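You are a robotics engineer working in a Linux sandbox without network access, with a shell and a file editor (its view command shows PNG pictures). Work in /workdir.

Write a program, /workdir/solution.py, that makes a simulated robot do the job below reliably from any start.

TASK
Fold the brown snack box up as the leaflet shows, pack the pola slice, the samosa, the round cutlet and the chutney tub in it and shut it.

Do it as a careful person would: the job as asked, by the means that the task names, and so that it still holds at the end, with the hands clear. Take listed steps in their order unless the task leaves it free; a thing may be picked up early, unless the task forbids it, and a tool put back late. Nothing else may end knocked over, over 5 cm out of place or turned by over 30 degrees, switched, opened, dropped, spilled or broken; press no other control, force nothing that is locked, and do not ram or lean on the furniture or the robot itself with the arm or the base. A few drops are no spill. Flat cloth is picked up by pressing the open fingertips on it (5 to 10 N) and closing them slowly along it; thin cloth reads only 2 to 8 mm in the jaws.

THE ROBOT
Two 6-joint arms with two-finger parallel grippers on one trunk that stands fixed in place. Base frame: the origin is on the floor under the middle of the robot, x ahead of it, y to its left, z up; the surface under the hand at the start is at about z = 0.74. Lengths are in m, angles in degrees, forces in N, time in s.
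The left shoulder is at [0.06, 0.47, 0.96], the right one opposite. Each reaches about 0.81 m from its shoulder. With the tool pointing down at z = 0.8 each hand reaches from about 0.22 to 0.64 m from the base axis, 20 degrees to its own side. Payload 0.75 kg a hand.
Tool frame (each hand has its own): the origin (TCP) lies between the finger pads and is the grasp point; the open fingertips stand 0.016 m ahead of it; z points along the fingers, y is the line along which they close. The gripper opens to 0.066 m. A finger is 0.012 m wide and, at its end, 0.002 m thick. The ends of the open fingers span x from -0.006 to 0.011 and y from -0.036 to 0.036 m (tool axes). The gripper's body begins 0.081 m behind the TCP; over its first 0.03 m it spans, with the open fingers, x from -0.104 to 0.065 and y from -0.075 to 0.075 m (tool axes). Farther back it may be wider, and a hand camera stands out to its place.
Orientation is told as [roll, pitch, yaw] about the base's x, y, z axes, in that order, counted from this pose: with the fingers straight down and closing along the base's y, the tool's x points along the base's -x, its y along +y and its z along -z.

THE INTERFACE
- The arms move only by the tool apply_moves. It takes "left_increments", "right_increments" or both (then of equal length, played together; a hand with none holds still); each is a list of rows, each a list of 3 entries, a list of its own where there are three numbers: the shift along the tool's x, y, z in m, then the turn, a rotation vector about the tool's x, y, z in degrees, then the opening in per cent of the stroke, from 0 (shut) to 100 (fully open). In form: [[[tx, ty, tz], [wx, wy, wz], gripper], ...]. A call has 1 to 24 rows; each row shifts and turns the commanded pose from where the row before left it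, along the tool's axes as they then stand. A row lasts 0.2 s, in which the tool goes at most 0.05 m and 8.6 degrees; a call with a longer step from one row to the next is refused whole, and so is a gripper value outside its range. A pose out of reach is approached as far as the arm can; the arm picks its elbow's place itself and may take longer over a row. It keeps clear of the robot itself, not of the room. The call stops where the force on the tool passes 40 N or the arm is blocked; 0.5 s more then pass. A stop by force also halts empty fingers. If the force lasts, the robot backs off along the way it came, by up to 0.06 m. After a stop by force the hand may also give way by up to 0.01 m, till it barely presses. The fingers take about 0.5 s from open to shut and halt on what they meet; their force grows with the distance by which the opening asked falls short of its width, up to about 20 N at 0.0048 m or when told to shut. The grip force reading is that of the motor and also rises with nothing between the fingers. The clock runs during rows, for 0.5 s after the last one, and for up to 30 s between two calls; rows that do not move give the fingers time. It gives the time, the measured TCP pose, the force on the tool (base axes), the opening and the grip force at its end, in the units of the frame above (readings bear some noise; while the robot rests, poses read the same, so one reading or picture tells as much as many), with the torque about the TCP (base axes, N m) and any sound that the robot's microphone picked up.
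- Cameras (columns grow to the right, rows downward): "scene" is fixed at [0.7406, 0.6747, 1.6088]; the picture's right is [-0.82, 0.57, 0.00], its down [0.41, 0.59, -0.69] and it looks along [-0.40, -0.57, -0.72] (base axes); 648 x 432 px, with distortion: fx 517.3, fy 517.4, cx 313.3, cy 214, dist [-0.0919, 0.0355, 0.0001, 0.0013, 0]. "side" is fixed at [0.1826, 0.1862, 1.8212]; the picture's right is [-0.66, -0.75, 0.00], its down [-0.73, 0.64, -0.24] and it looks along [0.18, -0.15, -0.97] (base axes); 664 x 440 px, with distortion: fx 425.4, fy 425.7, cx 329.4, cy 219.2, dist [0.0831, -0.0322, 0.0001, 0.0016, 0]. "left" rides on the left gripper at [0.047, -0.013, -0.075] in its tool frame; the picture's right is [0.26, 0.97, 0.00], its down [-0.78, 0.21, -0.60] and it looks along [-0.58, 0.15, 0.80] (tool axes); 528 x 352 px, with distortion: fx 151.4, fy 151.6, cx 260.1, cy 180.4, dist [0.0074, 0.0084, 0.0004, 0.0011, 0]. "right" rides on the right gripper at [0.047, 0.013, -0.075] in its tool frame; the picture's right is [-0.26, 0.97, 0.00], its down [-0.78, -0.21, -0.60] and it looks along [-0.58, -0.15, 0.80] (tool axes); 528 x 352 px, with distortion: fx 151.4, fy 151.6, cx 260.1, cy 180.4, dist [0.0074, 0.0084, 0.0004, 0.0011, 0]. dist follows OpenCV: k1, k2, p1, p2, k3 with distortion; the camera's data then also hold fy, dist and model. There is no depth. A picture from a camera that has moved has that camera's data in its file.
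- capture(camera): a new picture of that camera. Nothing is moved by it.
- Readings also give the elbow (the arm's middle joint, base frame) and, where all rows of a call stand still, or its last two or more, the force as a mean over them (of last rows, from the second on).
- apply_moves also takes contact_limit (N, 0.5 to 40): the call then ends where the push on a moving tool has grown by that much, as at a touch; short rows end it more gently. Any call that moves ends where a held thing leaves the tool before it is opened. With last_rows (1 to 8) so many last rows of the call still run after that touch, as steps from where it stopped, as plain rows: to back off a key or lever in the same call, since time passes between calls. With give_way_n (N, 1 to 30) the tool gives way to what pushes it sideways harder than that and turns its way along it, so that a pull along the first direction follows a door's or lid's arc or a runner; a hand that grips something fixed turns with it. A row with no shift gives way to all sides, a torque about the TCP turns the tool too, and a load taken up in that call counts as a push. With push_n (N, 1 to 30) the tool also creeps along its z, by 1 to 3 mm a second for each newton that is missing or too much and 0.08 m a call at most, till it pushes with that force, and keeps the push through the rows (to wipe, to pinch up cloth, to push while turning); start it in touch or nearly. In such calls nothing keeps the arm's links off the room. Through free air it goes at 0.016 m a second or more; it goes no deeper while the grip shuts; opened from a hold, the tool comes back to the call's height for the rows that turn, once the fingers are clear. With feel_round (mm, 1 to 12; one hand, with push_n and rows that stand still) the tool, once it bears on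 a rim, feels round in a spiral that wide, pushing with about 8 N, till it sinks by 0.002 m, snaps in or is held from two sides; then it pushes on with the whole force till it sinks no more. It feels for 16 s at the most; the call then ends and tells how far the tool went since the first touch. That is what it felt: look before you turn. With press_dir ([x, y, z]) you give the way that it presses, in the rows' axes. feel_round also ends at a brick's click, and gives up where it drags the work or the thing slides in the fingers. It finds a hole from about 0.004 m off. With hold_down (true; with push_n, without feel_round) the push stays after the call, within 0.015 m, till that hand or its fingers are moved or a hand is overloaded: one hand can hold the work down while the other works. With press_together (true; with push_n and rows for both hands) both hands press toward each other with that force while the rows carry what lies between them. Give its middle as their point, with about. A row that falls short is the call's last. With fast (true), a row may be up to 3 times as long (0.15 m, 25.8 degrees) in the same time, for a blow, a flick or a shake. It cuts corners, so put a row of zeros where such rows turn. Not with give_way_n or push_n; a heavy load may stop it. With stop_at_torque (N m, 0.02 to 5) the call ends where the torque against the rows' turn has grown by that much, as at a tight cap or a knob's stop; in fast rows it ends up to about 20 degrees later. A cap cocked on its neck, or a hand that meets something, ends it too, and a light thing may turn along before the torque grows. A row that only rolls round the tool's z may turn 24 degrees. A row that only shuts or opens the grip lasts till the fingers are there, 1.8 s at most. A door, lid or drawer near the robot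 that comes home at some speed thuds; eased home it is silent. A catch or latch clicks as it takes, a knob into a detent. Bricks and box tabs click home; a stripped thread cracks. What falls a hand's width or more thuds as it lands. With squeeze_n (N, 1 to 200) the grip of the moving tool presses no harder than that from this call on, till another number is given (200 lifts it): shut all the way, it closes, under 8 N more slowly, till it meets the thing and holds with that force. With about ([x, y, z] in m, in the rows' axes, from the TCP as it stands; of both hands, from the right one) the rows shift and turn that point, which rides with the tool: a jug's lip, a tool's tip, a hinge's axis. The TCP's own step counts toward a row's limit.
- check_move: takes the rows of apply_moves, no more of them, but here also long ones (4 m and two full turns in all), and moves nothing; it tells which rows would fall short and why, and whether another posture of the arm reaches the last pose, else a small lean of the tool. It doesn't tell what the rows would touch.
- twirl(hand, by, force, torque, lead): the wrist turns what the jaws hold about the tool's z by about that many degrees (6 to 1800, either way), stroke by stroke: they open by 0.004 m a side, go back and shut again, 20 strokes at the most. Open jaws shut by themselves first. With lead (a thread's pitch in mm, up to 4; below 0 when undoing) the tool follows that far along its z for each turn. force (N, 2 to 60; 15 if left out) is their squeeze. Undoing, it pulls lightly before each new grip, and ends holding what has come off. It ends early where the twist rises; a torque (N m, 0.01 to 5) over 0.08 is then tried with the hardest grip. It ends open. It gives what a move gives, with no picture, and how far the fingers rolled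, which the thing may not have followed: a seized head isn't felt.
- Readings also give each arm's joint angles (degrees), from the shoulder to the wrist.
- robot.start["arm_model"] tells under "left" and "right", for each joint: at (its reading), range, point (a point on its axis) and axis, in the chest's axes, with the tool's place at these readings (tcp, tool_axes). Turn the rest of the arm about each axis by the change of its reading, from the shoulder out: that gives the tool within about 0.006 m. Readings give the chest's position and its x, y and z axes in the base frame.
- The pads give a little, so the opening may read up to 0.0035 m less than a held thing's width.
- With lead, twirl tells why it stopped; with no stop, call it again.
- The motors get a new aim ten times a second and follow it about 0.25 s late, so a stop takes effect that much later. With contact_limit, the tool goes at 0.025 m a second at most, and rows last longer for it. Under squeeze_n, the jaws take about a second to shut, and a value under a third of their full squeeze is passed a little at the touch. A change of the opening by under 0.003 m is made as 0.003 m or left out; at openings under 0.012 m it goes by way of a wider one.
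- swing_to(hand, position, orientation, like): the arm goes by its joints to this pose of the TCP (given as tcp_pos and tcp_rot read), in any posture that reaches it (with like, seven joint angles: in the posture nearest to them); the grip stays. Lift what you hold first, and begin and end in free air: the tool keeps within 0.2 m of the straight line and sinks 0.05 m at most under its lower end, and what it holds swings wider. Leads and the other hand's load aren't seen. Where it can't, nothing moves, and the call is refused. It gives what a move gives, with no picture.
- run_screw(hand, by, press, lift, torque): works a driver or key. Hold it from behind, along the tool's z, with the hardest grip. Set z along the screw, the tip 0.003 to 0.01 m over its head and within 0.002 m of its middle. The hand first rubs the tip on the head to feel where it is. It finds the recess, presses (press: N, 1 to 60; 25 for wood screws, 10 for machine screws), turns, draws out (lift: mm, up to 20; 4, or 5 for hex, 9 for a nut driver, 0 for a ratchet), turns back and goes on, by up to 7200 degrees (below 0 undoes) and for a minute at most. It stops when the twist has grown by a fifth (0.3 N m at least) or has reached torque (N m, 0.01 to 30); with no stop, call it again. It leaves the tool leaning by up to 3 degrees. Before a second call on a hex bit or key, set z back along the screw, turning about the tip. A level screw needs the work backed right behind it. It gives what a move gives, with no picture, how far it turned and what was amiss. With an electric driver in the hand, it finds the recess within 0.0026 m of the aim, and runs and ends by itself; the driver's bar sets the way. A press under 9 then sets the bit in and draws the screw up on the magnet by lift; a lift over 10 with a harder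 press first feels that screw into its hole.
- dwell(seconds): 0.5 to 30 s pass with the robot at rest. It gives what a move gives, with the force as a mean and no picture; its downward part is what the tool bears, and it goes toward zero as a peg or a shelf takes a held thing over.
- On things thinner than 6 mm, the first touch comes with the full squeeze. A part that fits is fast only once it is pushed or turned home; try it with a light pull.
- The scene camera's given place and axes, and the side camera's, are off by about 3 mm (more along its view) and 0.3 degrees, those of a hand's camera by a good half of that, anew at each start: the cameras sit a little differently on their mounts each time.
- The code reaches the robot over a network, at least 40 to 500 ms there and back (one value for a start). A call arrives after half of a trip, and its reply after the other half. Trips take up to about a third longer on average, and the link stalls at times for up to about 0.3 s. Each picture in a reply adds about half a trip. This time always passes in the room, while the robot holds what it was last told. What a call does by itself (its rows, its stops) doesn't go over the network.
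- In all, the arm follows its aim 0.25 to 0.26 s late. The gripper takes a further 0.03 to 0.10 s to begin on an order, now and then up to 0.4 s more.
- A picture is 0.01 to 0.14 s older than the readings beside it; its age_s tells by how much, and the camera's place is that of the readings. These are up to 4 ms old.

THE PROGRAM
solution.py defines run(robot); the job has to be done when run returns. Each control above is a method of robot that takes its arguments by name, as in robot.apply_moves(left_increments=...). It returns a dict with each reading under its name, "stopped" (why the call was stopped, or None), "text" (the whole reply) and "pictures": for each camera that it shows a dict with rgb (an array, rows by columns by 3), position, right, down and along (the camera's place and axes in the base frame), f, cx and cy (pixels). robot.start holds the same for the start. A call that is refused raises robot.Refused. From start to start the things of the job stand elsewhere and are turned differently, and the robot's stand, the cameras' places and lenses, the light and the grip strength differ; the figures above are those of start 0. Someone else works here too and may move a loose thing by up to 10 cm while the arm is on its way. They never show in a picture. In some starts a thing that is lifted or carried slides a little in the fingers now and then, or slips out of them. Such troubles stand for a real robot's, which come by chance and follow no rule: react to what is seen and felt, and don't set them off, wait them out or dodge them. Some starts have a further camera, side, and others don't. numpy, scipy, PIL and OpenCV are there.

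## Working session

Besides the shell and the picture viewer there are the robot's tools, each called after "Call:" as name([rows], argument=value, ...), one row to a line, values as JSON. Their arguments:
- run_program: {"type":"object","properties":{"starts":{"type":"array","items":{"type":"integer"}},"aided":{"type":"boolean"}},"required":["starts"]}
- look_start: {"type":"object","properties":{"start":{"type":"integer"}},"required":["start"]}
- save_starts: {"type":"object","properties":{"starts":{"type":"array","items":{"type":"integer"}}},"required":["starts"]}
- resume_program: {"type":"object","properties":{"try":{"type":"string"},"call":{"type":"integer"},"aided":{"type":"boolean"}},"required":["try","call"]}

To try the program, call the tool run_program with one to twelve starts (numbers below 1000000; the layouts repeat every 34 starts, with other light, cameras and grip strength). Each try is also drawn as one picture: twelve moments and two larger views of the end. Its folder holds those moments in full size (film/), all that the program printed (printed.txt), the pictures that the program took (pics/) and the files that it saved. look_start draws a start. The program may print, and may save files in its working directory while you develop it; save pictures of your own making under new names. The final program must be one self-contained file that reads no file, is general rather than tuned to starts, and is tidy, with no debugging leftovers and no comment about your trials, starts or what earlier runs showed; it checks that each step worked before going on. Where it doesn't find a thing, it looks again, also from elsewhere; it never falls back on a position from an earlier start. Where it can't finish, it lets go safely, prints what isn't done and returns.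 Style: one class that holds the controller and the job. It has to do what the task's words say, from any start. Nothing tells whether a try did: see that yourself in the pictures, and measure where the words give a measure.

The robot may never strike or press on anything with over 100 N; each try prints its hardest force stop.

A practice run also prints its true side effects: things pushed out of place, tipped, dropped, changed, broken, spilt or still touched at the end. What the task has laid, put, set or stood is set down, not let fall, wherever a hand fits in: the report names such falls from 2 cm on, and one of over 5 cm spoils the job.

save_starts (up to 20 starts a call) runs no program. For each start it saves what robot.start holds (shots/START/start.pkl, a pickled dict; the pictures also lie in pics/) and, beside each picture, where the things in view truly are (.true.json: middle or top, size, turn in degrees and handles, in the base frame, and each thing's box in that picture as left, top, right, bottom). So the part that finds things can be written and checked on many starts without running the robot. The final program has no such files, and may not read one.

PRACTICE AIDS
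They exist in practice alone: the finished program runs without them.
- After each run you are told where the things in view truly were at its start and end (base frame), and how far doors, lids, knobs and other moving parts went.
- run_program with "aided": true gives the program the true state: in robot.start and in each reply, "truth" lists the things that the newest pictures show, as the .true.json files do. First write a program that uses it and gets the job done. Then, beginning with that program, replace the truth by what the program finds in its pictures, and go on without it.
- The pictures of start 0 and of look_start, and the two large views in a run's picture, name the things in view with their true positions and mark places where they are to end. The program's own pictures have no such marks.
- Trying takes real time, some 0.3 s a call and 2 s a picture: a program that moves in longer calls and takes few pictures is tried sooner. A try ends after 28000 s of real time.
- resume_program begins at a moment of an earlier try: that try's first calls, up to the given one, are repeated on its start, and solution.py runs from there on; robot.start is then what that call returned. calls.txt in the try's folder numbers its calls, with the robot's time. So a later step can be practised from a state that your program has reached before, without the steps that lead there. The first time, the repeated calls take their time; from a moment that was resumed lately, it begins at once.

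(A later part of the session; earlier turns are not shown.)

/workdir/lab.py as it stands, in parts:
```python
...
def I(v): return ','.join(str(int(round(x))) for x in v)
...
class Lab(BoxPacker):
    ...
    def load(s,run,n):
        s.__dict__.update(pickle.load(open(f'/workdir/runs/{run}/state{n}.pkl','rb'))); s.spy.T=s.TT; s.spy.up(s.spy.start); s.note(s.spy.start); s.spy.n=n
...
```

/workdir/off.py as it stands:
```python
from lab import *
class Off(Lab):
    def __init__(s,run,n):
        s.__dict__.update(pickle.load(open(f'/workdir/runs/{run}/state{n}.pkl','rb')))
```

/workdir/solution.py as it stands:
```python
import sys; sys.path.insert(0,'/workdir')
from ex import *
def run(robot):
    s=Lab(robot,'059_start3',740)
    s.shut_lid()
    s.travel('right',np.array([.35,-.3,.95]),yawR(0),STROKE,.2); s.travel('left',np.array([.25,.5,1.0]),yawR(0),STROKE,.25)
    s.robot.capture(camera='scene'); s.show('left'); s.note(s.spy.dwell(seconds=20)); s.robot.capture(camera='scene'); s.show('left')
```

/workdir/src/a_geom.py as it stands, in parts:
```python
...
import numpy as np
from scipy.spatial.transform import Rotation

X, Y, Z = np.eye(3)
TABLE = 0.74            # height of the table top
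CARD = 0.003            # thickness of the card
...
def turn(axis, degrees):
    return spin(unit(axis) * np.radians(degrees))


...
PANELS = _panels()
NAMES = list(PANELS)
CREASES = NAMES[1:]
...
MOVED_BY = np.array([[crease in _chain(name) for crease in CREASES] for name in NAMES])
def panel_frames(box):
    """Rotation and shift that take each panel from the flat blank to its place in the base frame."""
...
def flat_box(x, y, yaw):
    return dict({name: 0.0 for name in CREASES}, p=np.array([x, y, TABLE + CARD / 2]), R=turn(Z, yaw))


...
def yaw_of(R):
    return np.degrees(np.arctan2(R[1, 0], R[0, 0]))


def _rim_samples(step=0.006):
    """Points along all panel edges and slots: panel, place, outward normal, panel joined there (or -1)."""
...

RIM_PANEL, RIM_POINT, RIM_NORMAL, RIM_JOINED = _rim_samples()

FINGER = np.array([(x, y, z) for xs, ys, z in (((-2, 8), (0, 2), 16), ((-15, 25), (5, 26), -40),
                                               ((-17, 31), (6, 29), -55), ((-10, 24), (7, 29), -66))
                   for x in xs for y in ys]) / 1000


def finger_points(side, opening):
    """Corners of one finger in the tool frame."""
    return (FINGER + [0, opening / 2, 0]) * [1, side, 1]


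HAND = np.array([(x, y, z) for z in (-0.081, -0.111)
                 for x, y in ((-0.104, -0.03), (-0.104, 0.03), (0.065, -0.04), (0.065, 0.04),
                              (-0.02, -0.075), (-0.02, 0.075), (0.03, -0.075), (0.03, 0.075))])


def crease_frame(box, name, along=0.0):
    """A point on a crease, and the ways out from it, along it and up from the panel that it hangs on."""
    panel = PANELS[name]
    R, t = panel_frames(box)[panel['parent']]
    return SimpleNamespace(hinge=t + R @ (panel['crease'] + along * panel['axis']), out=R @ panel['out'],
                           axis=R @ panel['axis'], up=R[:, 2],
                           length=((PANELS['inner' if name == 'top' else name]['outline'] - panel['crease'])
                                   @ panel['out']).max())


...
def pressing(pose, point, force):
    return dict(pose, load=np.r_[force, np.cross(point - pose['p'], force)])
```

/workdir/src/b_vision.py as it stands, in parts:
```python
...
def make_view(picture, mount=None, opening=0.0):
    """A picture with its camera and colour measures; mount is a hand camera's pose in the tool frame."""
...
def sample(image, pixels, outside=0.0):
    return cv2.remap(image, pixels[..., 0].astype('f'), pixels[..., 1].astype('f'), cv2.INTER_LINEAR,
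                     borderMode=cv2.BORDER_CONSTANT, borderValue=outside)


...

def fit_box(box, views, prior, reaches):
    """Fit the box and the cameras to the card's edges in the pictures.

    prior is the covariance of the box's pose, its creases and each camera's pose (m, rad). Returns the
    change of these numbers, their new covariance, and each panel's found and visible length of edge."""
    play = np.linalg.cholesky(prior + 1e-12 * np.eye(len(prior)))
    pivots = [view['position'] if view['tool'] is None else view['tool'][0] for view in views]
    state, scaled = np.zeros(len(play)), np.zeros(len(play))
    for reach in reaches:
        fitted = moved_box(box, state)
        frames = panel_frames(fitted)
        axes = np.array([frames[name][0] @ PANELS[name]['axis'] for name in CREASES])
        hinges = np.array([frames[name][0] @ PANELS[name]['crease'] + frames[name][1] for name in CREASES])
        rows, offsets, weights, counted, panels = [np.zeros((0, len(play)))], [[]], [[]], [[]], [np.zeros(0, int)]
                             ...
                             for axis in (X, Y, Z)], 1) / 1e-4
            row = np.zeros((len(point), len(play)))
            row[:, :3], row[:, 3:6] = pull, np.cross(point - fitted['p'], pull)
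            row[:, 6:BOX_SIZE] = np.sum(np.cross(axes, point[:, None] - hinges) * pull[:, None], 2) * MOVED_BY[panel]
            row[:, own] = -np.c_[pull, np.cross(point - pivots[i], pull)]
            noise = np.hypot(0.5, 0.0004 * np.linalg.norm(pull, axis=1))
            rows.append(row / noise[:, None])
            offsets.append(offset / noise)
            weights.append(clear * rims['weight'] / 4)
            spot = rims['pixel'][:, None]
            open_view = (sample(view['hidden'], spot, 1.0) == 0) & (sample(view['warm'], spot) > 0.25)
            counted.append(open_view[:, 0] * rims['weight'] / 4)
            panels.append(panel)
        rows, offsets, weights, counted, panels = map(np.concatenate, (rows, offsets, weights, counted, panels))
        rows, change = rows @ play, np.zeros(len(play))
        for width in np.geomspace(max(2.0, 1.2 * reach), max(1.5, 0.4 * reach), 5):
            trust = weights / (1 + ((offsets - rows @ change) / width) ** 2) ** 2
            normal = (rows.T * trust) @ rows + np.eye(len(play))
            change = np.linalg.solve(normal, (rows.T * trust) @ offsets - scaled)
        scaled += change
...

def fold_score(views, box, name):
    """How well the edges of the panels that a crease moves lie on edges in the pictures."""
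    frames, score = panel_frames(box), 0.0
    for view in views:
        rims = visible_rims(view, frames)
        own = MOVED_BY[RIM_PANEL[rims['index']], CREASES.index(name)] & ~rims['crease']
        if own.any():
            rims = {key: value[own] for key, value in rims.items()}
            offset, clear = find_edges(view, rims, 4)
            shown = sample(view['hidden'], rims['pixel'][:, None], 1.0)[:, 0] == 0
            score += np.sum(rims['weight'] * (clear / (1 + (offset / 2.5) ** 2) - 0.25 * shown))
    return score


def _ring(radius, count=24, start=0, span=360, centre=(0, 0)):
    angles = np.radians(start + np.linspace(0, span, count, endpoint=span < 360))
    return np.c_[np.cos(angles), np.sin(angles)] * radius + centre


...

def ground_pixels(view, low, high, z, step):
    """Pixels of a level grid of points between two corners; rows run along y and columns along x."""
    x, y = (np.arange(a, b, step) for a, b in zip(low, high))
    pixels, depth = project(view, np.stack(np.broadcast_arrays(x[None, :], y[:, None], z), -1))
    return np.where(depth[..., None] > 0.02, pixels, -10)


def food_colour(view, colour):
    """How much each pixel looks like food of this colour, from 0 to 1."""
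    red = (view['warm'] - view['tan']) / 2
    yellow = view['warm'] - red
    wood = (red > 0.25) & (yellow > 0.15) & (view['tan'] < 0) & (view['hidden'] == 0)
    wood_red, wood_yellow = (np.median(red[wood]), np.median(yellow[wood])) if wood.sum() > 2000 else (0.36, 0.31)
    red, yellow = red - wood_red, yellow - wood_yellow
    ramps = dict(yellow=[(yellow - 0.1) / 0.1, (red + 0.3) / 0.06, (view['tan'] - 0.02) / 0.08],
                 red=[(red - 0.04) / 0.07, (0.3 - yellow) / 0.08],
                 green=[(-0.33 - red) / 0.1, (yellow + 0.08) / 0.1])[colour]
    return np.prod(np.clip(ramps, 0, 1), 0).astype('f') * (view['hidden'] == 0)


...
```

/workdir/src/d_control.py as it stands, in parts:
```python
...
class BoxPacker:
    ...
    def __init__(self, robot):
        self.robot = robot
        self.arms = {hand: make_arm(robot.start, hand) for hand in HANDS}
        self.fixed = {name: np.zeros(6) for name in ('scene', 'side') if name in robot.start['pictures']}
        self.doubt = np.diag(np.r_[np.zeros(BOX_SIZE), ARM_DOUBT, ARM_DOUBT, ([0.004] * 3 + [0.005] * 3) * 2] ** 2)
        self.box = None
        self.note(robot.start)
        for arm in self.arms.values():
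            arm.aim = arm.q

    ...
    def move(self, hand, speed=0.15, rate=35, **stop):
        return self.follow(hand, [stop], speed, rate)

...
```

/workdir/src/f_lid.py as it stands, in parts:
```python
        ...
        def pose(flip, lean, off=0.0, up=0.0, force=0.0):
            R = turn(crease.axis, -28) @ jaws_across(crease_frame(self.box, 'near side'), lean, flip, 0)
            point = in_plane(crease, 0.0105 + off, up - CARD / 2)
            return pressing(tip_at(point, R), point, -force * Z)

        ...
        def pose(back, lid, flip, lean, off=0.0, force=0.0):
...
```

```bash
cd /workdir; for r in 023 030 036 040 043 049; do echo "== $r"; tail -n +3 runs/${r}_start3/solution.py; done; cat t11.py | head -40
```

```text
== 023
def run(robot):
    s=Lab(robot,'010_start3',16)
    for a in s.arms.values(): a.adrift=True
    s.fold_flap('left','far side',-.05,70); s.dump()
    s.shift_box('left','far side',-.06,.39,.2,-3); s.dump()
    s.fold_flap('left','near side',0,70); s.dump()
== 030
def run(robot):
    s=Lab(robot,'029_start3',183)
    for n,a in (('far side',-.02),('near side',.02)):
        s.sweep('left',n,a,157); s.look(['left'],{n:(60,110)})
    s.lift_off('right'); s.travel('right',np.array([.3,-.3,.95]),yawR(0)); s.dump()
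    for n in ('near back ear','far back ear','near front ear','far front ear'):
        s.turn_ear('left',n,135); s.look(['left'],{n:(30,110)})
    s.dump()
    for i in range(5):
        st=s.flap_style('left','top',0); s.inspect('left','top',0,st,(0,0))
        ang=s.box['top']+s.box['inner']
        if ang>50: break
        b=s.box; s.box=dict(b,top=ang,inner=0); s.rock('left','top',0,st); s.box=b
    s.dump()
    s.shift_box('left','near side',.0,.385,.12,0); s.look(['left']); s.dump()
    s.hold_down('left',0,.04,25); s.travel('right',s.at(0,-.2,.14),yawR(0)); s.look(['right']); s.dump()
    s.lift_front('right'); s.look(['right']); s.dump()
    s.roll_front('right'); s.look(['right']); s.dump()
== 036
def run(robot):
    s=Lab(robot,'035_start3',324)
    s.roll_front('right'); s.look(['right']); s.dump()
== 040
def run(robot):
    s=Lab(robot,'039_start3',374); h='right'
    p,R=s.aimed(h)
    s.follow(h,[dict(opening=0,rows=3)],squeeze_n=14); s.show(h,'sq')
    for f in (20,26,32,38):
        s.follow(h,[dict(load=np.r_[0,0,-f,0,0,0],rows=4)]); s.show(h,f'drag{f}')
    print(s.reading['text'][:900])
    s.dump()
    s.follow(h,[dict(load=np.r_[0,0,-8,0,0,0],rows=2)]); s.show(h,'ease')
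    s.follow(h,[dict(opening=.014,rows=5)],squeeze_n=200); s.show(h,'open14')
    s.follow(h,[dict(opening=.02,rows=5)],squeeze_n=200); s.show(h,'open20')
    s.follow(h,[dict(opening=.03,rows=5)],squeeze_n=200); s.show(h,'open30')
    s.dump()
== 043
def run(robot):
    s=Lab(robot,'041_start3',393); h='right'
    p,R=s.aimed(h); pt=s.at(0,-.02,.003)
    s.follow(h,[dict(load=pressing(dict(p=p),pt,-6*Z)['load'],rows=3),dict(p=p+[.04,-.005,0],rows=5),dict(p=p+[.022,0,0])],speed=.03)
    s.follow(h,[dict(load=pressing(dict(p=p),pt,-25*Z)['load'],rows=3)]); s.show(h,'held')
    s.look(['left']); s.dump()
    for name in ('near wing','far wing'):
        s.fold_flap('left',name,0,55)
        s.dump()
== 049
def run(robot):
    s=Lab(robot,'048_start3',480); h='left'
    s.fold_flap(h,'tuck',0,20); s.dump()
    for i in range(2):
        s.curl(h,'tuck',0,160); s.look([h]); s.dump()
    s.curl(h,'near wing',0,150); s.look([h]); s.dump()
from off import *
s=Off('053_start3',585); s.packed={}; s.waiting={}; arm=s.arms['right']
seen=SimpleNamespace(p=np.array([.356,-.186,.75]),yaw=248,inside=False)
a,b,w=s.plan_carry('right','pola slice',seen)
q0=posture(arm,np.r_[a['p'][:2],b['p'][2]+.06],a['R'],8); q1=posture(arm,b['p']+.06*Z,b['R'],8)
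print(I(np.degrees(q0)),'|',I(np.degrees(q1)))
print([I((true_pose(arm,q0+t*(q1-q0))[0]-s.at(0,0,0))*1e3) for t in np.linspace(0,1,7)])
```

```bash
cd /workdir; for r in 031 032 033 034 035 037 038 039 041; do echo "== $r"; tail -n +4 runs/${r}_start3/solution.py | cut -c1-220; done; for r in 035 036 039 040; do echo "-- $r"; cat runs/${r}_start3/out.txt | sed -E "s/ (ns|fs|nbe|fbe)=[-0-9./]*//g" | cut -c1-170 | tail -32; done
```

```text
== 031
    s=Lab(robot,'030_start3',309)
    s.roll_front('right'); s.look(['right']); s.dump()
== 032
    s=Lab(robot,'031_start3',327); h='right'
    crease=crease_frame(s.box,'front'); R=s.aimed(h)[1]
    def at(out,up,f=0,**k):
        pt=in_plane(crease,out,up); return dict(pressing(tip_at(pt,R),pt,-f*Z),**k)
    s.note(s.spy.dwell(seconds=10)); s.show(h,'dwell')
    for i in range(3):
        s.follow(h,[at(-.005,.008,0,opening=.014,rows=3)],squeeze_n=200); s.show(h,'ease')
        s.follow(h,[at(-.005,.028,0)],speed=.04); s.show(h,'up')
        s.follow(h,[at(-.003,.028,0,opening=0,rows=4)]); s.show(h,'shut')
        for up in (.022,.014,.006):
            s.follow(h,[at(-.003,up,20,rows=4)],speed=.03); s.show(h,f'drag{up}')
        s.note(s.spy.dwell(seconds=5)); s.show(h,'dwell')
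== 033
    s=Lab(robot,'031_start3',327); h='right'
    crease=crease_frame(s.box,'front'); R=s.aimed(h)[1]
    def at(out,up,f=0,**k):
        pt=in_plane(crease,out,up); return dict(pressing(tip_at(pt,R),pt,-f*Z),**k)
    for o in (.0085,.0075,.0065):
        s.follow(h,[at(-.003,.008,0,rows=3)]);
        s.follow(h,[at(-.012,.008,0,opening=.031,rows=4)],squeeze_n=200); s.show(h,'ease')
        s.follow(h,[at(-.012,.016,0)],speed=.04); s.show(h,'up')
        s.follow(h,[at(-.006,.016,2,opening=.016,rows=3),at(-.0035,.016,4,opening=o,rows=4)]); s.show(h,f'shut {o}')
        for up in (.012,.008,.004):
            s.follow(h,[at(-.0035,up,12,rows=4)],speed=.03); s.show(h,f'drag{up}')
        s.note(s.spy.dwell(seconds=3)); s.show(h,'dwell')
== 034
    s=Lab(robot,'030_start3',299)
    s.lift_front('right'); s.look(['right']); s.dump()
== 035
    s=Lab(robot,'030_start3',309)
    s.crease_top('right'); s.look(['right']); s.dump()
== 037
    s=Lab(robot,'036_start3',345)
    s.roll_front('right'); s.look(['right']); s.dump()
== 038
    s=Lab(robot,'037_start3',357); h='right'
    s.show('left','L')
    s.spy.capture(camera='left'); s.spy.capture(camera='right')
    for f in (14,10,7,5,3,2,200,5,3):
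        s.follow(h,[dict(opening=0,rows=6)],squeeze_n=f); s.show(h,f'sq{f}')
    s.dump()
    s.spy.capture(camera='left'); s.spy.capture(camera='right')
== 039
    s=Lab(robot,'038_start3',368); h='right'
    s.follow(h,[dict(opening=0,rows=4)],squeeze_n=9); s.show(h,'sq')
    p,R=s.aimed(h)
    for f in (8,14,20,26):
        s.follow(h,[dict(load=np.r_[0,0,-f,0,0,0],rows=4)]); s.show(h,f'drag{f}')
    s.follow(h,[dict(load=np.r_[0,0,-10,0,0,0],rows=2)],squeeze_n=200); s.show(h,f'sq')
    s.dump()
    c=crease_frame(s.box,'front'); tip=p+R[:,2]*.016
    for a in (5,10,15,20,10,0):
        Q=turn(c.axis,a); s.follow(h,[dict(p=tip+Q@(p-tip),R=Q@R,rows=3)]); s.show(h,f'tilt{a}')
    s.dump()
== 041
    s=Lab(robot,'040_start3',383)
    s.lift_off('right'); s.lift_off('left')
    s.arms['left'].adrift=True
    s.travel('left',s.at(0,.25,.12),yawR(-90),STROKE,.12)
    s.look(['left','scene'])
    s.hold_down('right',0,-.02,25); s.dump()
    for name in ('near wing','far wing'):
        s.fold_flap('left',name,0,55)
        s.dump()
-- 035
312 around (-1, 10) r 6,-129,57 e 1,0,0 F 1,0,-2 o 65.9 0 T[0.377, 0.117] 0 front=40.0 top=7.8 inner=34.8 nfe=75.9 ffe=77.0
313 clamp r 4,-144,46 e -1,2,-1 F 4,7,0 o 3.2 9 T[0.377, 0.117] 0 front=44.5 top=8.7 inner=11.1 nfe=75.9 ffe=77.0
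314 lower 0.17 r 3,-145,46 e -2,3,2 F -4,-5,4 o 4.0 12 T[0.377, 0.117] 0 front=42.3 top=12.8 inner=17.7 nfe=75.9 ffe=77.0
315 lower 0.33 r 3,-143,47 e -2,5,6 F -5,-5,6 o 3.6 33 T[0.377, 0.117] 0 front=42.2 top=21.3 inner=17.0 nfe=75.9 ffe=77.0
316 lower 0.50 r 3,-140,49 e -2,8,10 F -5,-4,10 o 3.2 33 T[0.377, 0.117] 0 front=43.3 top=31.9 inner=12.1 nfe=75.9 ffe=77.0
317 lower 0.67 r 3,-142,44 e -2,5,9 F -6,-7,9 o 3.4 33 T[0.377, 0.117] 0 front=34.4 top=50.9 inner=10.1 nfe=75.9 ffe=77.0
318 lower 0.83 r 3,-145,35 e -2,1,5 F -7,-8,7 o 3.0 33 T[0.377, 0.117] 0 front=21.8 top=73.7 inner=8.0 nfe=75.9 ffe=77.0
319 lower 1.00 r 3,-144,30 e -2,0,4 F -7,-10,7 o 2.8 33 T[0.377, 0.117] 0 front=15.0 top=88.8 inner=7.6 nfe=75.9 ffe=77.0
320 dwell r 3,-144,30 e -2,0,4 F -7,-8,7 o 2.5 33 T[0.377, 0.117] 0 front=14.7 top=89.2 inner=7.5 nfe=75.9 ffe=77.0
321 back r 3,-141,43 e -2,-1,-1 F 2,5,1 o 2.2 33 T[0.377, 0.117] 0 front=30.9 top=66.2 inner=7.5 nfe=75.9 ffe=77.0
323 off r -7,-131,104 e -1,-2,-3 F -1,-1,-3 o 66.0 0 T[0.377, 0.117] 0 front=30.9 top=49.5 inner=23.3 nfe=75.9 ffe=77.0
324 fit41 64 0.83 d [4.4 3.2] 0.9 front=30/31 top=49/50 inner=25/23 nfe=76/76 ffe=78/77
dump 324
-- 036
329 roll (46, 99, 128, 1) r 8,-143,69 e 2,-2,-2 F -3,-4,1 o 44.9 0 T[0.377, 0.117] 0 front=43.9 top=49.6 inner=35.4 nfe=75.8 ffe=77.0
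330 roll (58, 115, 151, 1.5) r 7,-125,64 e 2,-4,-2 F -2,-5,2 o 45.0 0 T[0.377, 0.117] 0 front=51.7 top=56.3 inner=42.5 nfe=78.5 ffe=77.7
331 roll (68, 126, 162, 1) r 8,-114,64 e 3,-4,-1 F -3,-6,2 o 45.4 1 T[0.377, 0.117] 0 front=62.0 top=55.6 inner=43.4 nfe=85.2 ffe=87.8
332 roll (76, 135, 172, 1) r 9,-104,65 e 4,-4,0 F -4,-6,3 o 45.2 0 T[0.377, 0.117] 0 front=71.8 top=54.8 inner=43.5 nfe=97.8 ffe=101.0
333 roll (80, 150, 195, 2) r 9,-89,67 e 4,1,8 F -4,-5,8 o 42.4 1 T[0.377, 0.117] 0 front=83.5 top=53.9 inner=46.5 nfe=112.2 ffe=116.8
334 roll (85, 170, 220, 3) r 10,-83,64 e 5,5,19 F -6,-8,17 o 38.2 6 T[0.377, 0.117] 0 front=91.6 top=52.2 inner=48.7 nfe=121.3 ffe=126.8
335 roll (-0.028, 0.005, 0.018, 3) r 10,-84,63 e 4,6,27 F -5,-8,23 o 37.3 12 T[0.377, 0.117] 0 front=91.6 top=48.0 inner=54.7 nfe=120.5 ffe=126.2
336 roll (-0.028, 0.004, 0.01, 1) r 10,-84,63 e 5,6,34 F -10,-14,27 o 37.2 13 T[0.377, 0.117] 0 front=91.6 top=48.1 inner=55.1 nfe=120.4 ffe=126.2
337 roll (-0.02, 0.003, 0.01, 1) r 10,-86,63 e 5,7,34 F -4,-5,20 o 31.9 29 T[0.377, 0.117] 0 front=91.5 top=31.2 inner=76.6 nfe=117.1 ffe=122.8
338 roll (-0.014, 0.002, 0.01, 2) r 10,-87,63 e 5,8,34 F -6,-6,22 o 29.8 32 T[0.377, 0.117] 0 front=91.5 top=25.5 inner=83.7 nfe=115.7 ffe=121.1
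339 roll (-0.011, 0.002, 0.009, 4) r 11,-88,63 e 5,9,35 F -3,-5,23 o 28.6 33 T[0.377, 0.117] 0 front=91.4 top=21.2 inner=88.8 nfe=114.6 ffe=119.7
340 roll (-0.008, 0.002, 0.007, 6) r 10,-88,63 e 5,10,37 F -3,-3,26 o 27.6 33 T[0.378, 0.117] 0 front=91.4 top=18.6 inner=92.1 nfe=113.8 ffe=118.5
   !! 341 apply_moves stopped in row 6 (right hand): the force on the tool passed its limit at 40 N (the readings are from after the stop); the commanded pose is now the 
341 shut r 10,-90,61 e 0,0,0 F -2,-3,-1 o 29.4 1 T[0.378, 0.117] 0 front=89.3 top=51.2 inner=64.8 nfe=89.5 ffe=92.7
dump 341
344 off r 2,-88,135 e 0,0,0 F 1,1,1 o 31.2 0 T[0.379, 0.119] 1 front=52.0 top=45.5 inner=42.8 nfe=84.8 ffe=81.3
345 fit42 72 0.68 d [1.5 3. ] 0.4 front=53/52 top=44/46 inner=42/43 nfe=85/85 ffe=81/81
dump 345
-- 039
369 sq r -1,-91,34 e -6,6,4 F 3,7,3 o 8.8 9 T[0.374, 0.126] 1 front=89.9 top=71.1 inner=109.0 nfe=89.6 ffe=89.6
370 drag8 r -1,-93,34 e -6,5,4 F 1,5,7 o 8.8 9 T[0.374, 0.125] 1 front=89.9 top=71.3 inner=108.8 nfe=89.6 ffe=89.6
371 drag14 r -1,-93,34 e -6,5,4 F -3,1,10 o 8.8 8 T[0.374, 0.125] 1 front=89.9 top=71.7 inner=108.5 nfe=89.6 ffe=89.6
372 drag20 r -1,-93,33 e -6,4,2 F 2,6,13 o 9.0 10 T[0.374, 0.125] 1 front=89.8 top=73.7 inner=106.5 nfe=89.6 ffe=89.6
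373 drag26 r -2,-95,26 e -7,3,-4 F 3,8,13 o 9.1 9 T[0.374, 0.123] 1 front=89.7 top=76.3 inner=104.0 nfe=89.6 ffe=89.6
374 sq r -3,-97,26 e -8,0,-5 F -2,1,3 o 8.2 33 T[0.373, 0.12] 1 front=90.0 top=76.8 inner=103.6 nfe=89.6 ffe=89.6
dump 374
375 tilt5 r 0,-96,25 e -5,0,-5 F -7,-7,8 o 8.6 33 T[0.375, 0.121] 2 front=90.5 top=79.2 inner=101.3 nfe=89.6 ffe=89.6
-- 040
377 drag26 r -2,-98,26 e -7,-1,-5 F -1,0,17 o 8.6 14 T[0.374, 0.119] 1 front=90.0 top=77.3 inner=103.1 nfe=89.6 ffe=89.6
378 drag32 r -2,-99,24 e -7,-1,-6 F 2,4,20 o 8.8 15 T[0.374, 0.119] 1 front=90.0 top=78.5 inner=102.0 nfe=89.6 ffe=89.6
   ~~ 379 ['heard: click, click']
379 drag38 r -2,-99,22 e -7,-2,-8 F 0,1,22 o 8.9 15 T[0.374, 0.119] 1 front=89.9 top=80.0 inner=100.5 nfe=89.6 ffe=89.6
time: 735.2
left_tcp_pos: [0.3806, 0.1664, 0.7622]
left_tcp_rot: [1.0, 33.3, 89.2]
left_wrist_force: [-1.1, 0.2, 0.2]
left_ft_torque: [0.02, -0.01, 0.04]
left_opening: 0.0402
left_grasp_force: 0.1
left_joint angles: [30.8, 33.0, 0.0, 113.4, 63.0, 33.0, 65.3]
left_elbow: [0.2433, 0.361, 1.1791]
right_tcp_pos: [0.3785, 0.0128, 0.7642]
right_tcp_rot: [-2.5, -7.8, 2.6]
right_wrist_force: [0.3, 1.0, 22.0]
right_ft_torque: [0.02, -0.05, 0.05]
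right_opening: 0.0089
right_grasp_force: 15.4
right_joint angles: [59.3, 59.1, 0.0, 50.7, -8.4, 68.3, 59.8]
right_elbow: [0.207, -0.222, 1.063]
right joints allow a turn about the tool's z of: [110.0, -230.0]
chest position: [-0.0002, 0.0003, 0.9601]
chest axes: [[1.0, 0.0, 0.0002], [0.0, 1.0, -0.0001], [-0.0002, 0.0001, 1.0]]
heard: click, click
stops so far: 1, the hardest at 40 N
dump 379
380 ease r -2,-99,21 e -7,-2,-10 F -1,0,-1 o 8.6 14 T[0.374, 0.118] 1 front=89.9 top=80.0 inner=100.5 nfe=89.6 ffe=89.6
381 open14 r 0,-101,22 e -6,-3,-9 F 1,2,-1 o 13.6 0 T[0.374, 0.117] 1 front=89.5 top=78.7 inner=100.3 nfe=89.6 ffe=89.6
382 open20 r 0,-102,23 e -5,-5,-8 F -3,-4,1 o 19.6 0 T[0.374, 0.117] 1 front=89.5 top=78.7 inner=100.3 nfe=89.6 ffe=89.6
383 open30 r 0,-102,23 e -5,-5,-8 F -1,-2,0 o 29.6 0 T[0.374, 0.117] 1 front=89.5 top=78.7 inner=100.3 nfe=89.6 ffe=89.6
dump 383
```

```bash
cd /workdir; cat > t13.py <<'E'
from lab import *
ims=[]
for n in range(34):
    st=pickle.load(open(f'shots/{n}/start.pkl','rb'))
    v=make_view(st['pictures']['scene'])
    im=sample(v['rgb'],ground_pixels(v,(.1,-.55),(.9,.75),TABLE,.005)).clip(0,255).astype('u1')
    im=np.ascontiguousarray(im[::-1,:,::-1])
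    for y in (-.2,0,.2,.4): cv2.line(im,(0,int((.75-y)/.005)),(5,int((.75-y)/.005)),(0,255,255))
    cv2.line(im,(58,0),(58,260),(0,255,255)); cv2.circle(im,(58,int(.65/.005)),2,(0,0,255),-1)
    cv2.putText(im,str(n)+('s' if 'side' in st['pictures'] else ''),(100,15),0,.5,(0,0,255),1)
    ims.append(im)
ims+= [ims[0]*0]*2
cv2.imwrite('v/a.png',np.vstack([np.hstack(ims[i:i+9]) for i in range(0,36,9)]))
E
python3 t13.py
```

```text
(no output)
```

View /workdir/v/a.png

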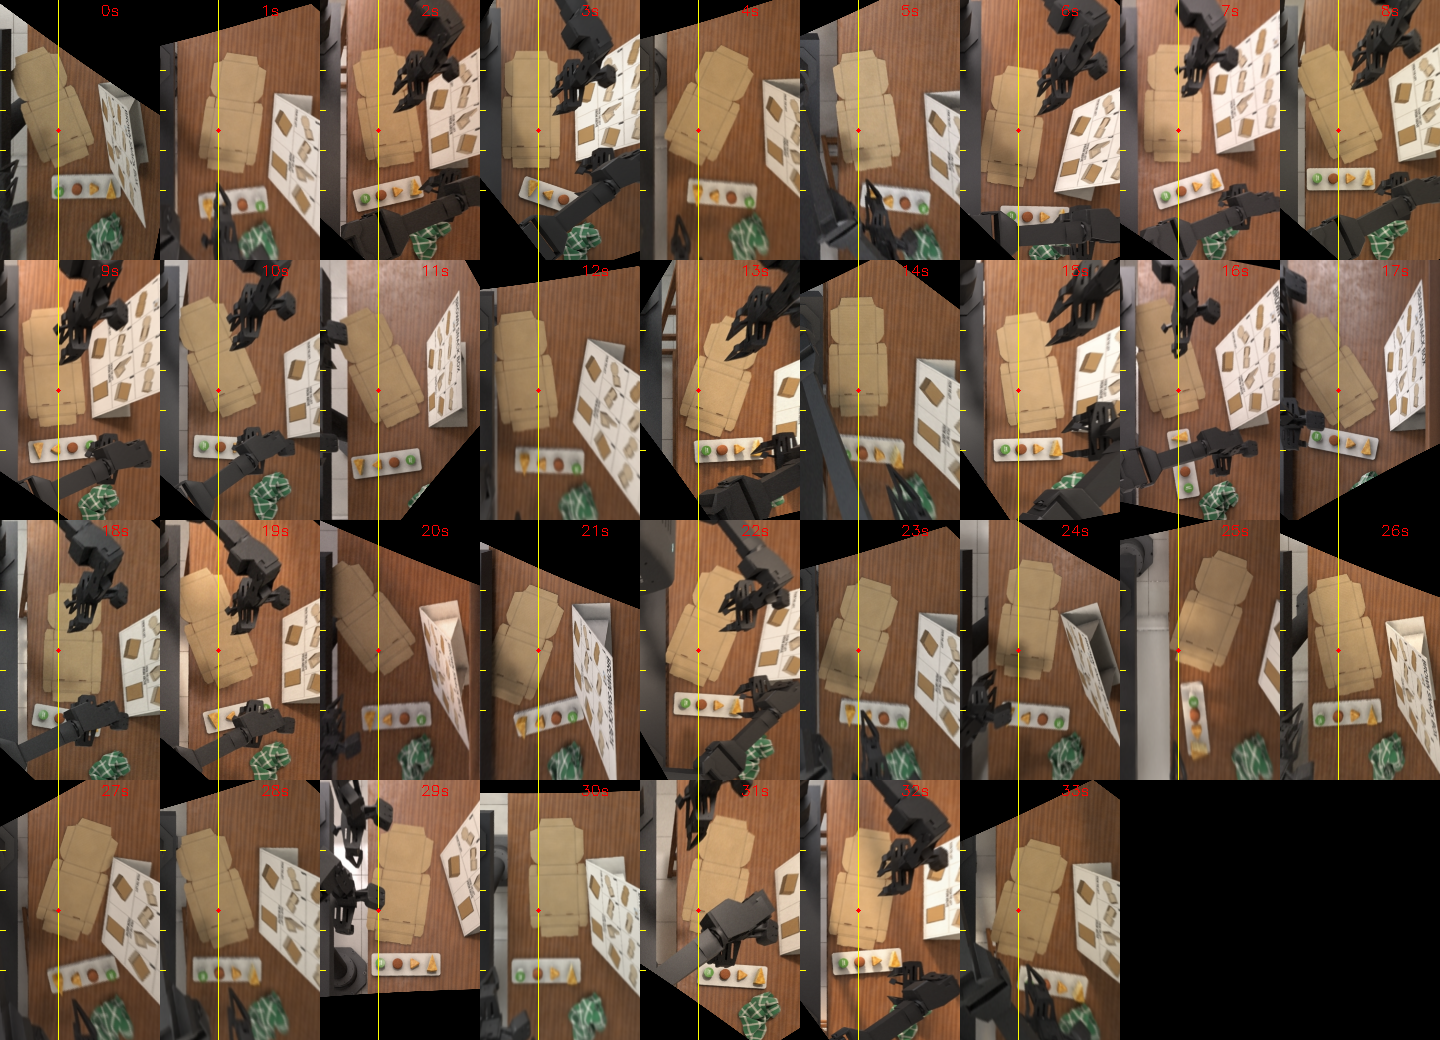

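```bash
cd /workdir; df -h . | tail -1; cp -r src src_old; python3 - <<'E'
s=open('src/a_geom.py').read()
s=s.replace("from scipy.spatial.transform import Rotation\n","from scipy.spatial import ConvexHull\nfrom scipy.spatial.transform import Rotation\n")
s=s.replace('''RIM_PANEL, RIM_POINT, RIM_NORMAL, RIM_JOINED = _rim_samples()
''','''RIM_PANEL, RIM_POINT, RIM_NORMAL, RIM_JOINED = _rim_samples()


def card_points(box):
    """Points along the edges of all panels and half way in from them, in the base frame."""
    points = []
    for name, (R, t) in panel_frames(box).items():
        rim = RIM_POINT[RIM_PANEL == NAMES.index(name)]
        points.append(np.r_[rim, (rim[::2] + rim.mean(0)) / 2] @ R.T + t)
    return np.concatenate(points)

''')
s=s.replace('''def crease_frame(box, name, along=0.0):
    """A point on a crease, and the ways out from it, along it and up from the panel that it hangs on."""
    panel = PANELS[name]
    R, t = panel_frames(box)[panel['parent']]
    return SimpleNamespace(hinge=t + R @ (panel['crease'] + along * panel['axis']), out=R @ panel['out'],
                           axis=R @ panel['axis'], up=R[:, 2],
                           length=((PANELS['inner' if name == 'top' else name]['outline'] - panel['crease'])
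                                   @ panel['out']).max())
''','''FINGER_FACES = ConvexHull(FINGER).equations
HAND_FACES = ConvexHull(np.r_[HAND, HAND * [0.7, 1, 1] - 0.06 * Z]).equations


def hand_gap(pose, opening, points):
    """About how far the nearest of these points is from the fingers and the gripper's body."""
    local = (points - pose['p']) @ pose['R']
    folded = np.c_[local[:, 0], abs(local[:, 1]) - opening / 2, local[:, 2]]
    return min((where @ faces[:, :3].T + faces[:, 3]).max(1).min()
               for where, faces in ((folded, FINGER_FACES), (local, HAND_FACES)))


def crease_frame(box, name, along=0.0):
    """A point on a crease, the ways out from it, along it and up from its parent, and its flap's length and angle."""
    panel, last = PANELS[name], 'inner' if name == 'top' else name
    R, t = panel_frames(box)[panel['parent']]
    length = ((PANELS[last]['outline'] - PANELS[last]['crease']) @ panel['out']).max()
    if name == 'top':
        length = 0.0065 + length * np.exp(1j * np.radians(box['inner']))
    return SimpleNamespace(hinge=t + R @ (panel['crease'] + along * panel['axis']), out=R @ panel['out'],
                           axis=R @ panel['axis'], up=R[:, 2], length=abs(length),
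                           angle=box[name] + np.degrees(np.angle(length)))
''')
s=s.replace("(-0.02, -0.075), (-0.02, 0.075), (0.03, -0.075), (0.03, 0.075))])\n\n\nFINGER_FACES","(-0.02, -0.075), (-0.02, 0.075), (0.03, -0.075), (0.03, 0.075))])\nFINGER_FACES")
s=s.replace('''    return dict(pose, load=np.r_[force, np.cross(point - pose['p'], force)])
''','''    """The pose with the load that it takes to exert a force at a point."""
    return dict(pose, load=np.r_[force, np.cross(point - pose['p'], force)])


''')
open('src/a_geom.py','w').write(s)

s=open('src/b_vision.py').read()
s=s.lstrip('\n')
s=s.replace('''def fit_box(box, views, prior, reaches):
    """Fit the box and the cameras to the card's edges in the pictures.

    prior is the covariance of the box's pose, its creases and each camera's pose (m, rad). Returns the
    change of these numbers, their new covariance, and each panel's found and visible length of edge."""
''','''def fit_box(box, views, prior, reaches, unsure):
    """Fit the box and the cameras to the card's edges in the pictures, leaving out what unsure creases move.

    prior is the covariance of the box's pose, its creases and each camera's pose (m, rad). Returns the
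    change of these numbers, their new covariance, and each panel's found and visible length of edge."""
    used = ~MOVED_BY[:, [CREASES.index(name) for name in unsure]].any(1)
''')
s=s.replace('''            weights.append(clear * rims['weight'] / 4)
''','''            weights.append(clear * used[panel] * rims['weight'] / 4)
''').replace("counted.append(open_view[:, 0] * rims['weight'] / 4)","counted.append(open_view[:, 0] * used[panel] * rims['weight'] / 4)")
s=s.replace("support\n\n\n\n\ndef fold_score","support\n\n\ndef fold_score")
a=s.index("def ground_pixels("); b=s.index("def food_colour(")
gp=s[a:b]; s=s[:a]+s[b:]
s=s.replace('''    red = (view['warm'] - view['tan']) / 2
    yellow = view['warm'] - red
    wood = (red > 0.25) & (yellow > 0.15) & (view['tan'] < 0) & (view['hidden'] == 0)
    wood_red, wood_yellow = (np.median(red[wood]), np.median(yellow[wood])) if wood.sum() > 2000 else (0.36, 0.31)
    red, yellow = red - wood_red, yellow - wood_yellow
''','''    red, yellow, _ = against_wood(view)
''')
s=s.replace("def _ring(",gp+'''def against_wood(view):
    """By how much each pixel is redder, yellower and lighter than the table's wood in the same picture."""
    red = (view['warm'] - view['tan']) / 2
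    colours = np.array([red, view['warm'] - red, view['light']])
    wood = (red > 0.25) & (colours[1] > 0.15) & (view['tan'] < 0) & (view['hidden'] == 0)
    return colours - (np.median(colours[:, wood], 1) if wood.sum() > 2000 else np.array([0.36, 0.31, 4.4]))[:, None, None]


def materials(view):
    """Masks of the pixels that show card, that show card or wood, and that show anything but the dark robot."""
    red, yellow, light = against_wood(view)
    known = (view['hidden'] == 0) & ((light > -0.25) | (view['warm'] > 0.45))
    brown = known & (view['warm'] > 0.27) & (yellow < 0.16)
    return [mask.astype('f') for mask in (brown & (yellow - red > 0.08), brown, known)]


def search_box(views, box, low, high, yaws, step=0.004):
    """The box moved to the place between two corners, and the turn, at which its outline best covers the card seen."""
    half = int(0.5 / step)
    low, high = np.array(low[:2]) - half * step, np.array(high[:2]) + (half + 1) * step
    middle, found = np.r_[(low + high) / 2, TABLE + CARD / 2], []
    signs = [sample(2 * card - known, ground_pixels(view, low, high, TABLE, step))
             for view in views for card, _, known in [materials(view)]]
    for yaw in yaws:
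        frames, scores = panel_frames(dict(box, p=middle, R=turn(Z, yaw))), 0
        for view, sign in zip(views, signs):
            inside = np.zeros((2 * half + 1,) * 2, 'u1')
            for name, (R, t) in frames.items():
                sight = PANELS[name]['outline'] @ R.T + t - view['position']
                shadow = view['position'] + sight * (TABLE - view['position'][2]) / np.minimum(sight[:, 2:], -0.03)
                cv2.fillConvexPoly(inside, np.round((shadow - middle)[:, :2] / step + half).astype(np.int32), 1)
            around = cv2.dilate(inside, np.ones((int(0.06 / step),) * 2))
            scores = scores + cv2.matchTemplate(sign, 2 * inside.astype('f') - around, cv2.TM_CCORR)
        found.append(cv2.minMaxLoc(scores)[1::2] + (yaw,))
    _, cell, yaw = max(found)
    return dict(box, p=np.r_[low + (np.array(cell) + half) * step, middle[2]], R=turn(Z, yaw))


def map_table(views, box, step=0.005):
    """The x of the table's near edge, and a function that tells how far points are from other things on the table."""
    low, high = np.array([0.1, -0.5]), np.array([0.9, 0.9])
    bare = np.max([sample(cv2.erode(materials(view)[1], np.ones((3, 3))), ground_pixels(view, low, high, TABLE, step))
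                   for view in views], 0) > 0.5
    bare = cv2.morphologyEx(bare.astype('u1'), cv2.MORPH_OPEN, np.ones((7, 7)))
    _, parts = cv2.connectedComponents(cv2.morphologyEx(bare, cv2.MORPH_CLOSE, np.ones((2, 2))), connectivity=4)
    column, row = ((box['p'][:2] - low) / step).astype(int)
    bare = parts == parts[row, column]
    edge = int(np.median(bare[row - 25:row + 35].argmax(1)))
    bare[:, :edge + 4] = True
    room = cv2.distanceTransform(bare.astype('u1'), cv2.DIST_L2, 5) * step
    return low[0] + (edge - 1) * step, lambda points: sample(room, (points[..., :2] - low) / step)


def _ring(''',1)
s=s.rstrip('\n')+'\n\n\n'
open('src/b_vision.py','w').write(s)
s=open('src/c_arm.py').read().rstrip('\n')+'\n\n\n'; open('src/c_arm.py','w').write(s)
E
cat > t14.py <<'E'
from lab import *
import json,time
ims=[]
for n in range(34):
    st=pickle.load(open(f'shots/{n}/start.pkl','rb'))
    T={t['name']:t for f in glob.glob(f'shots/{n}/pics/*.true.json') for t in json.load(open(f))['things']}
    v=make_view(st['pictures']['scene'])
    t0=time.time(); b=search_box([v],flat_box(0,0,0),(.2,-.25),(.7,.45),range(-180,180,5)); t=T['brown snack box']
    e,room=map_table([v,make_view(st['pictures']['side'])],b)
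    print(n,round(time.time()-t0,1),I((b['p'][:2]-t['centre'][:2])*1e3),round(yaw_of(b['R'])-t['yaw']),'e',round(e,3),t['centre'][:2],t['yaw'],end=' | ' if n%2==0 else '\n')
    px=ground_pixels(v,(.1,-.55),(.9,.75),TABLE,.005)
    c,br,k=[sample(m,px) for m in materials(v)]
    g=np.stack(np.meshgrid(np.arange(.1,.9,.005),np.arange(-.55,.75,.005)),-1)
    im=np.stack([k*120,c*130+(room(g)>0)*120,br*200],-1).astype('u1')[::-1]
    ims.append(im)
ims+= [ims[0]*0]*2
cv2.imwrite('v/a.png',np.vstack([np.hstack(ims[i:i+9]) for i in range(0,36,9)]))
E
python3 t14.py
```

```text
/dev/vda        252G  2.1G   80G   3% /
0 0.3 -4,0 -2 e 0.225 [0.388, 0.13] 22.0 | 1 0.3 -5,-1 -2 e 0.19 [0.453, 0.095] -8.0
2 0.3 5,3 0 e 0.235 [0.443, 0.119] 10.0 | 3 0.3 1,-3 0 e 0.21 [0.351, 0.113] 0.0
4 0.3 -2,-2 0 e 0.235 [0.41, 0.144] -25.0 | 5 0.3 9,-7 2 e 0.285 [0.431, 0.117] 8.0
6 0.3 3,6 -1 e 0.2 [0.349, 0.02] -9.0 | 7 0.3 0,-3 1 e 0.19 [0.364, 0.141] -1.0
8 0.3 -4,1 2 e 0.23 [0.432, 0.145] 23.0 | 9 0.3 -1,-4 -1 e 0.195 [0.369, 0.126] 6.0
10 0.3 11,1 2 e 0.245 [0.409, 0.177] 23.0 | 11 0.3 -2,2 0 e 0.24 [0.43, 0.128] 25.0
12 0.3 -2,-6 -2 e 0.19 [0.33, 0.108] 7.0 | 13 0.3 0,0 -1 e 0.265 [0.472, 0.078] -19.0
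14 0.3 3,-2 -1 e 0.24 [0.385, 0.176] 1.0 | 15 0.3 1,2 2 e 0.235 [0.459, 0.092] 8.0
16 0.3 4,-6 0 e 0.195 [0.348, 0.172] 15.0 | 17 0.3 3,-4 -2 e 0.18 [0.393, 0.122] 32.0
18 0.3 7,11 2 e 0.24 [0.457, 0.031] -2.0 | 19 0.3 8,5 -2 e 0.23 [0.392, 0.117] 22.0
20 0.3 0,-6 -1 e 0.185 [0.376, 0.196] 36.0 | 21 0.3 2,1 1 e 0.18 [0.282, 0.041] -21.0
22 0.3 8,1 2 e 0.235 [0.396, 0.133] -22.0 | 23 0.3 10,-2 2 e 0.195 [0.358, 0.072] -17.0
24 0.3 0,-4 -3 e 0.24 [0.432, 0.162] -7.0 | 25 0.3 11,-5 0 e 0.345 [0.517, 0.215] -20.0
26 0.3 -3,-6 -2 e 0.24 [0.439, 0.092] 12.0 | 27 0.3 4,-7 -2 e 0.235 [0.452, 0.177] -18.0
28 0.3 -4,-5 -3 e 0.225 [0.396, 0.123] 18.0 | 29 0.3 0,3 -2 e 0.345 [0.488, 0.135] -8.0
30 0.3 -5,-4 -2 e 0.24 [0.489, 0.174] 2.0 | 31 0.3 -6,9 -3 e 0.285 [0.474, 0.173] -12.0
32 0.3 3,9 -1 e 0.24 [0.401, 0.105] -9.0 | 33 0.3 -4,-4 0 e 0.28 [0.428, 0.066] -15.0
```

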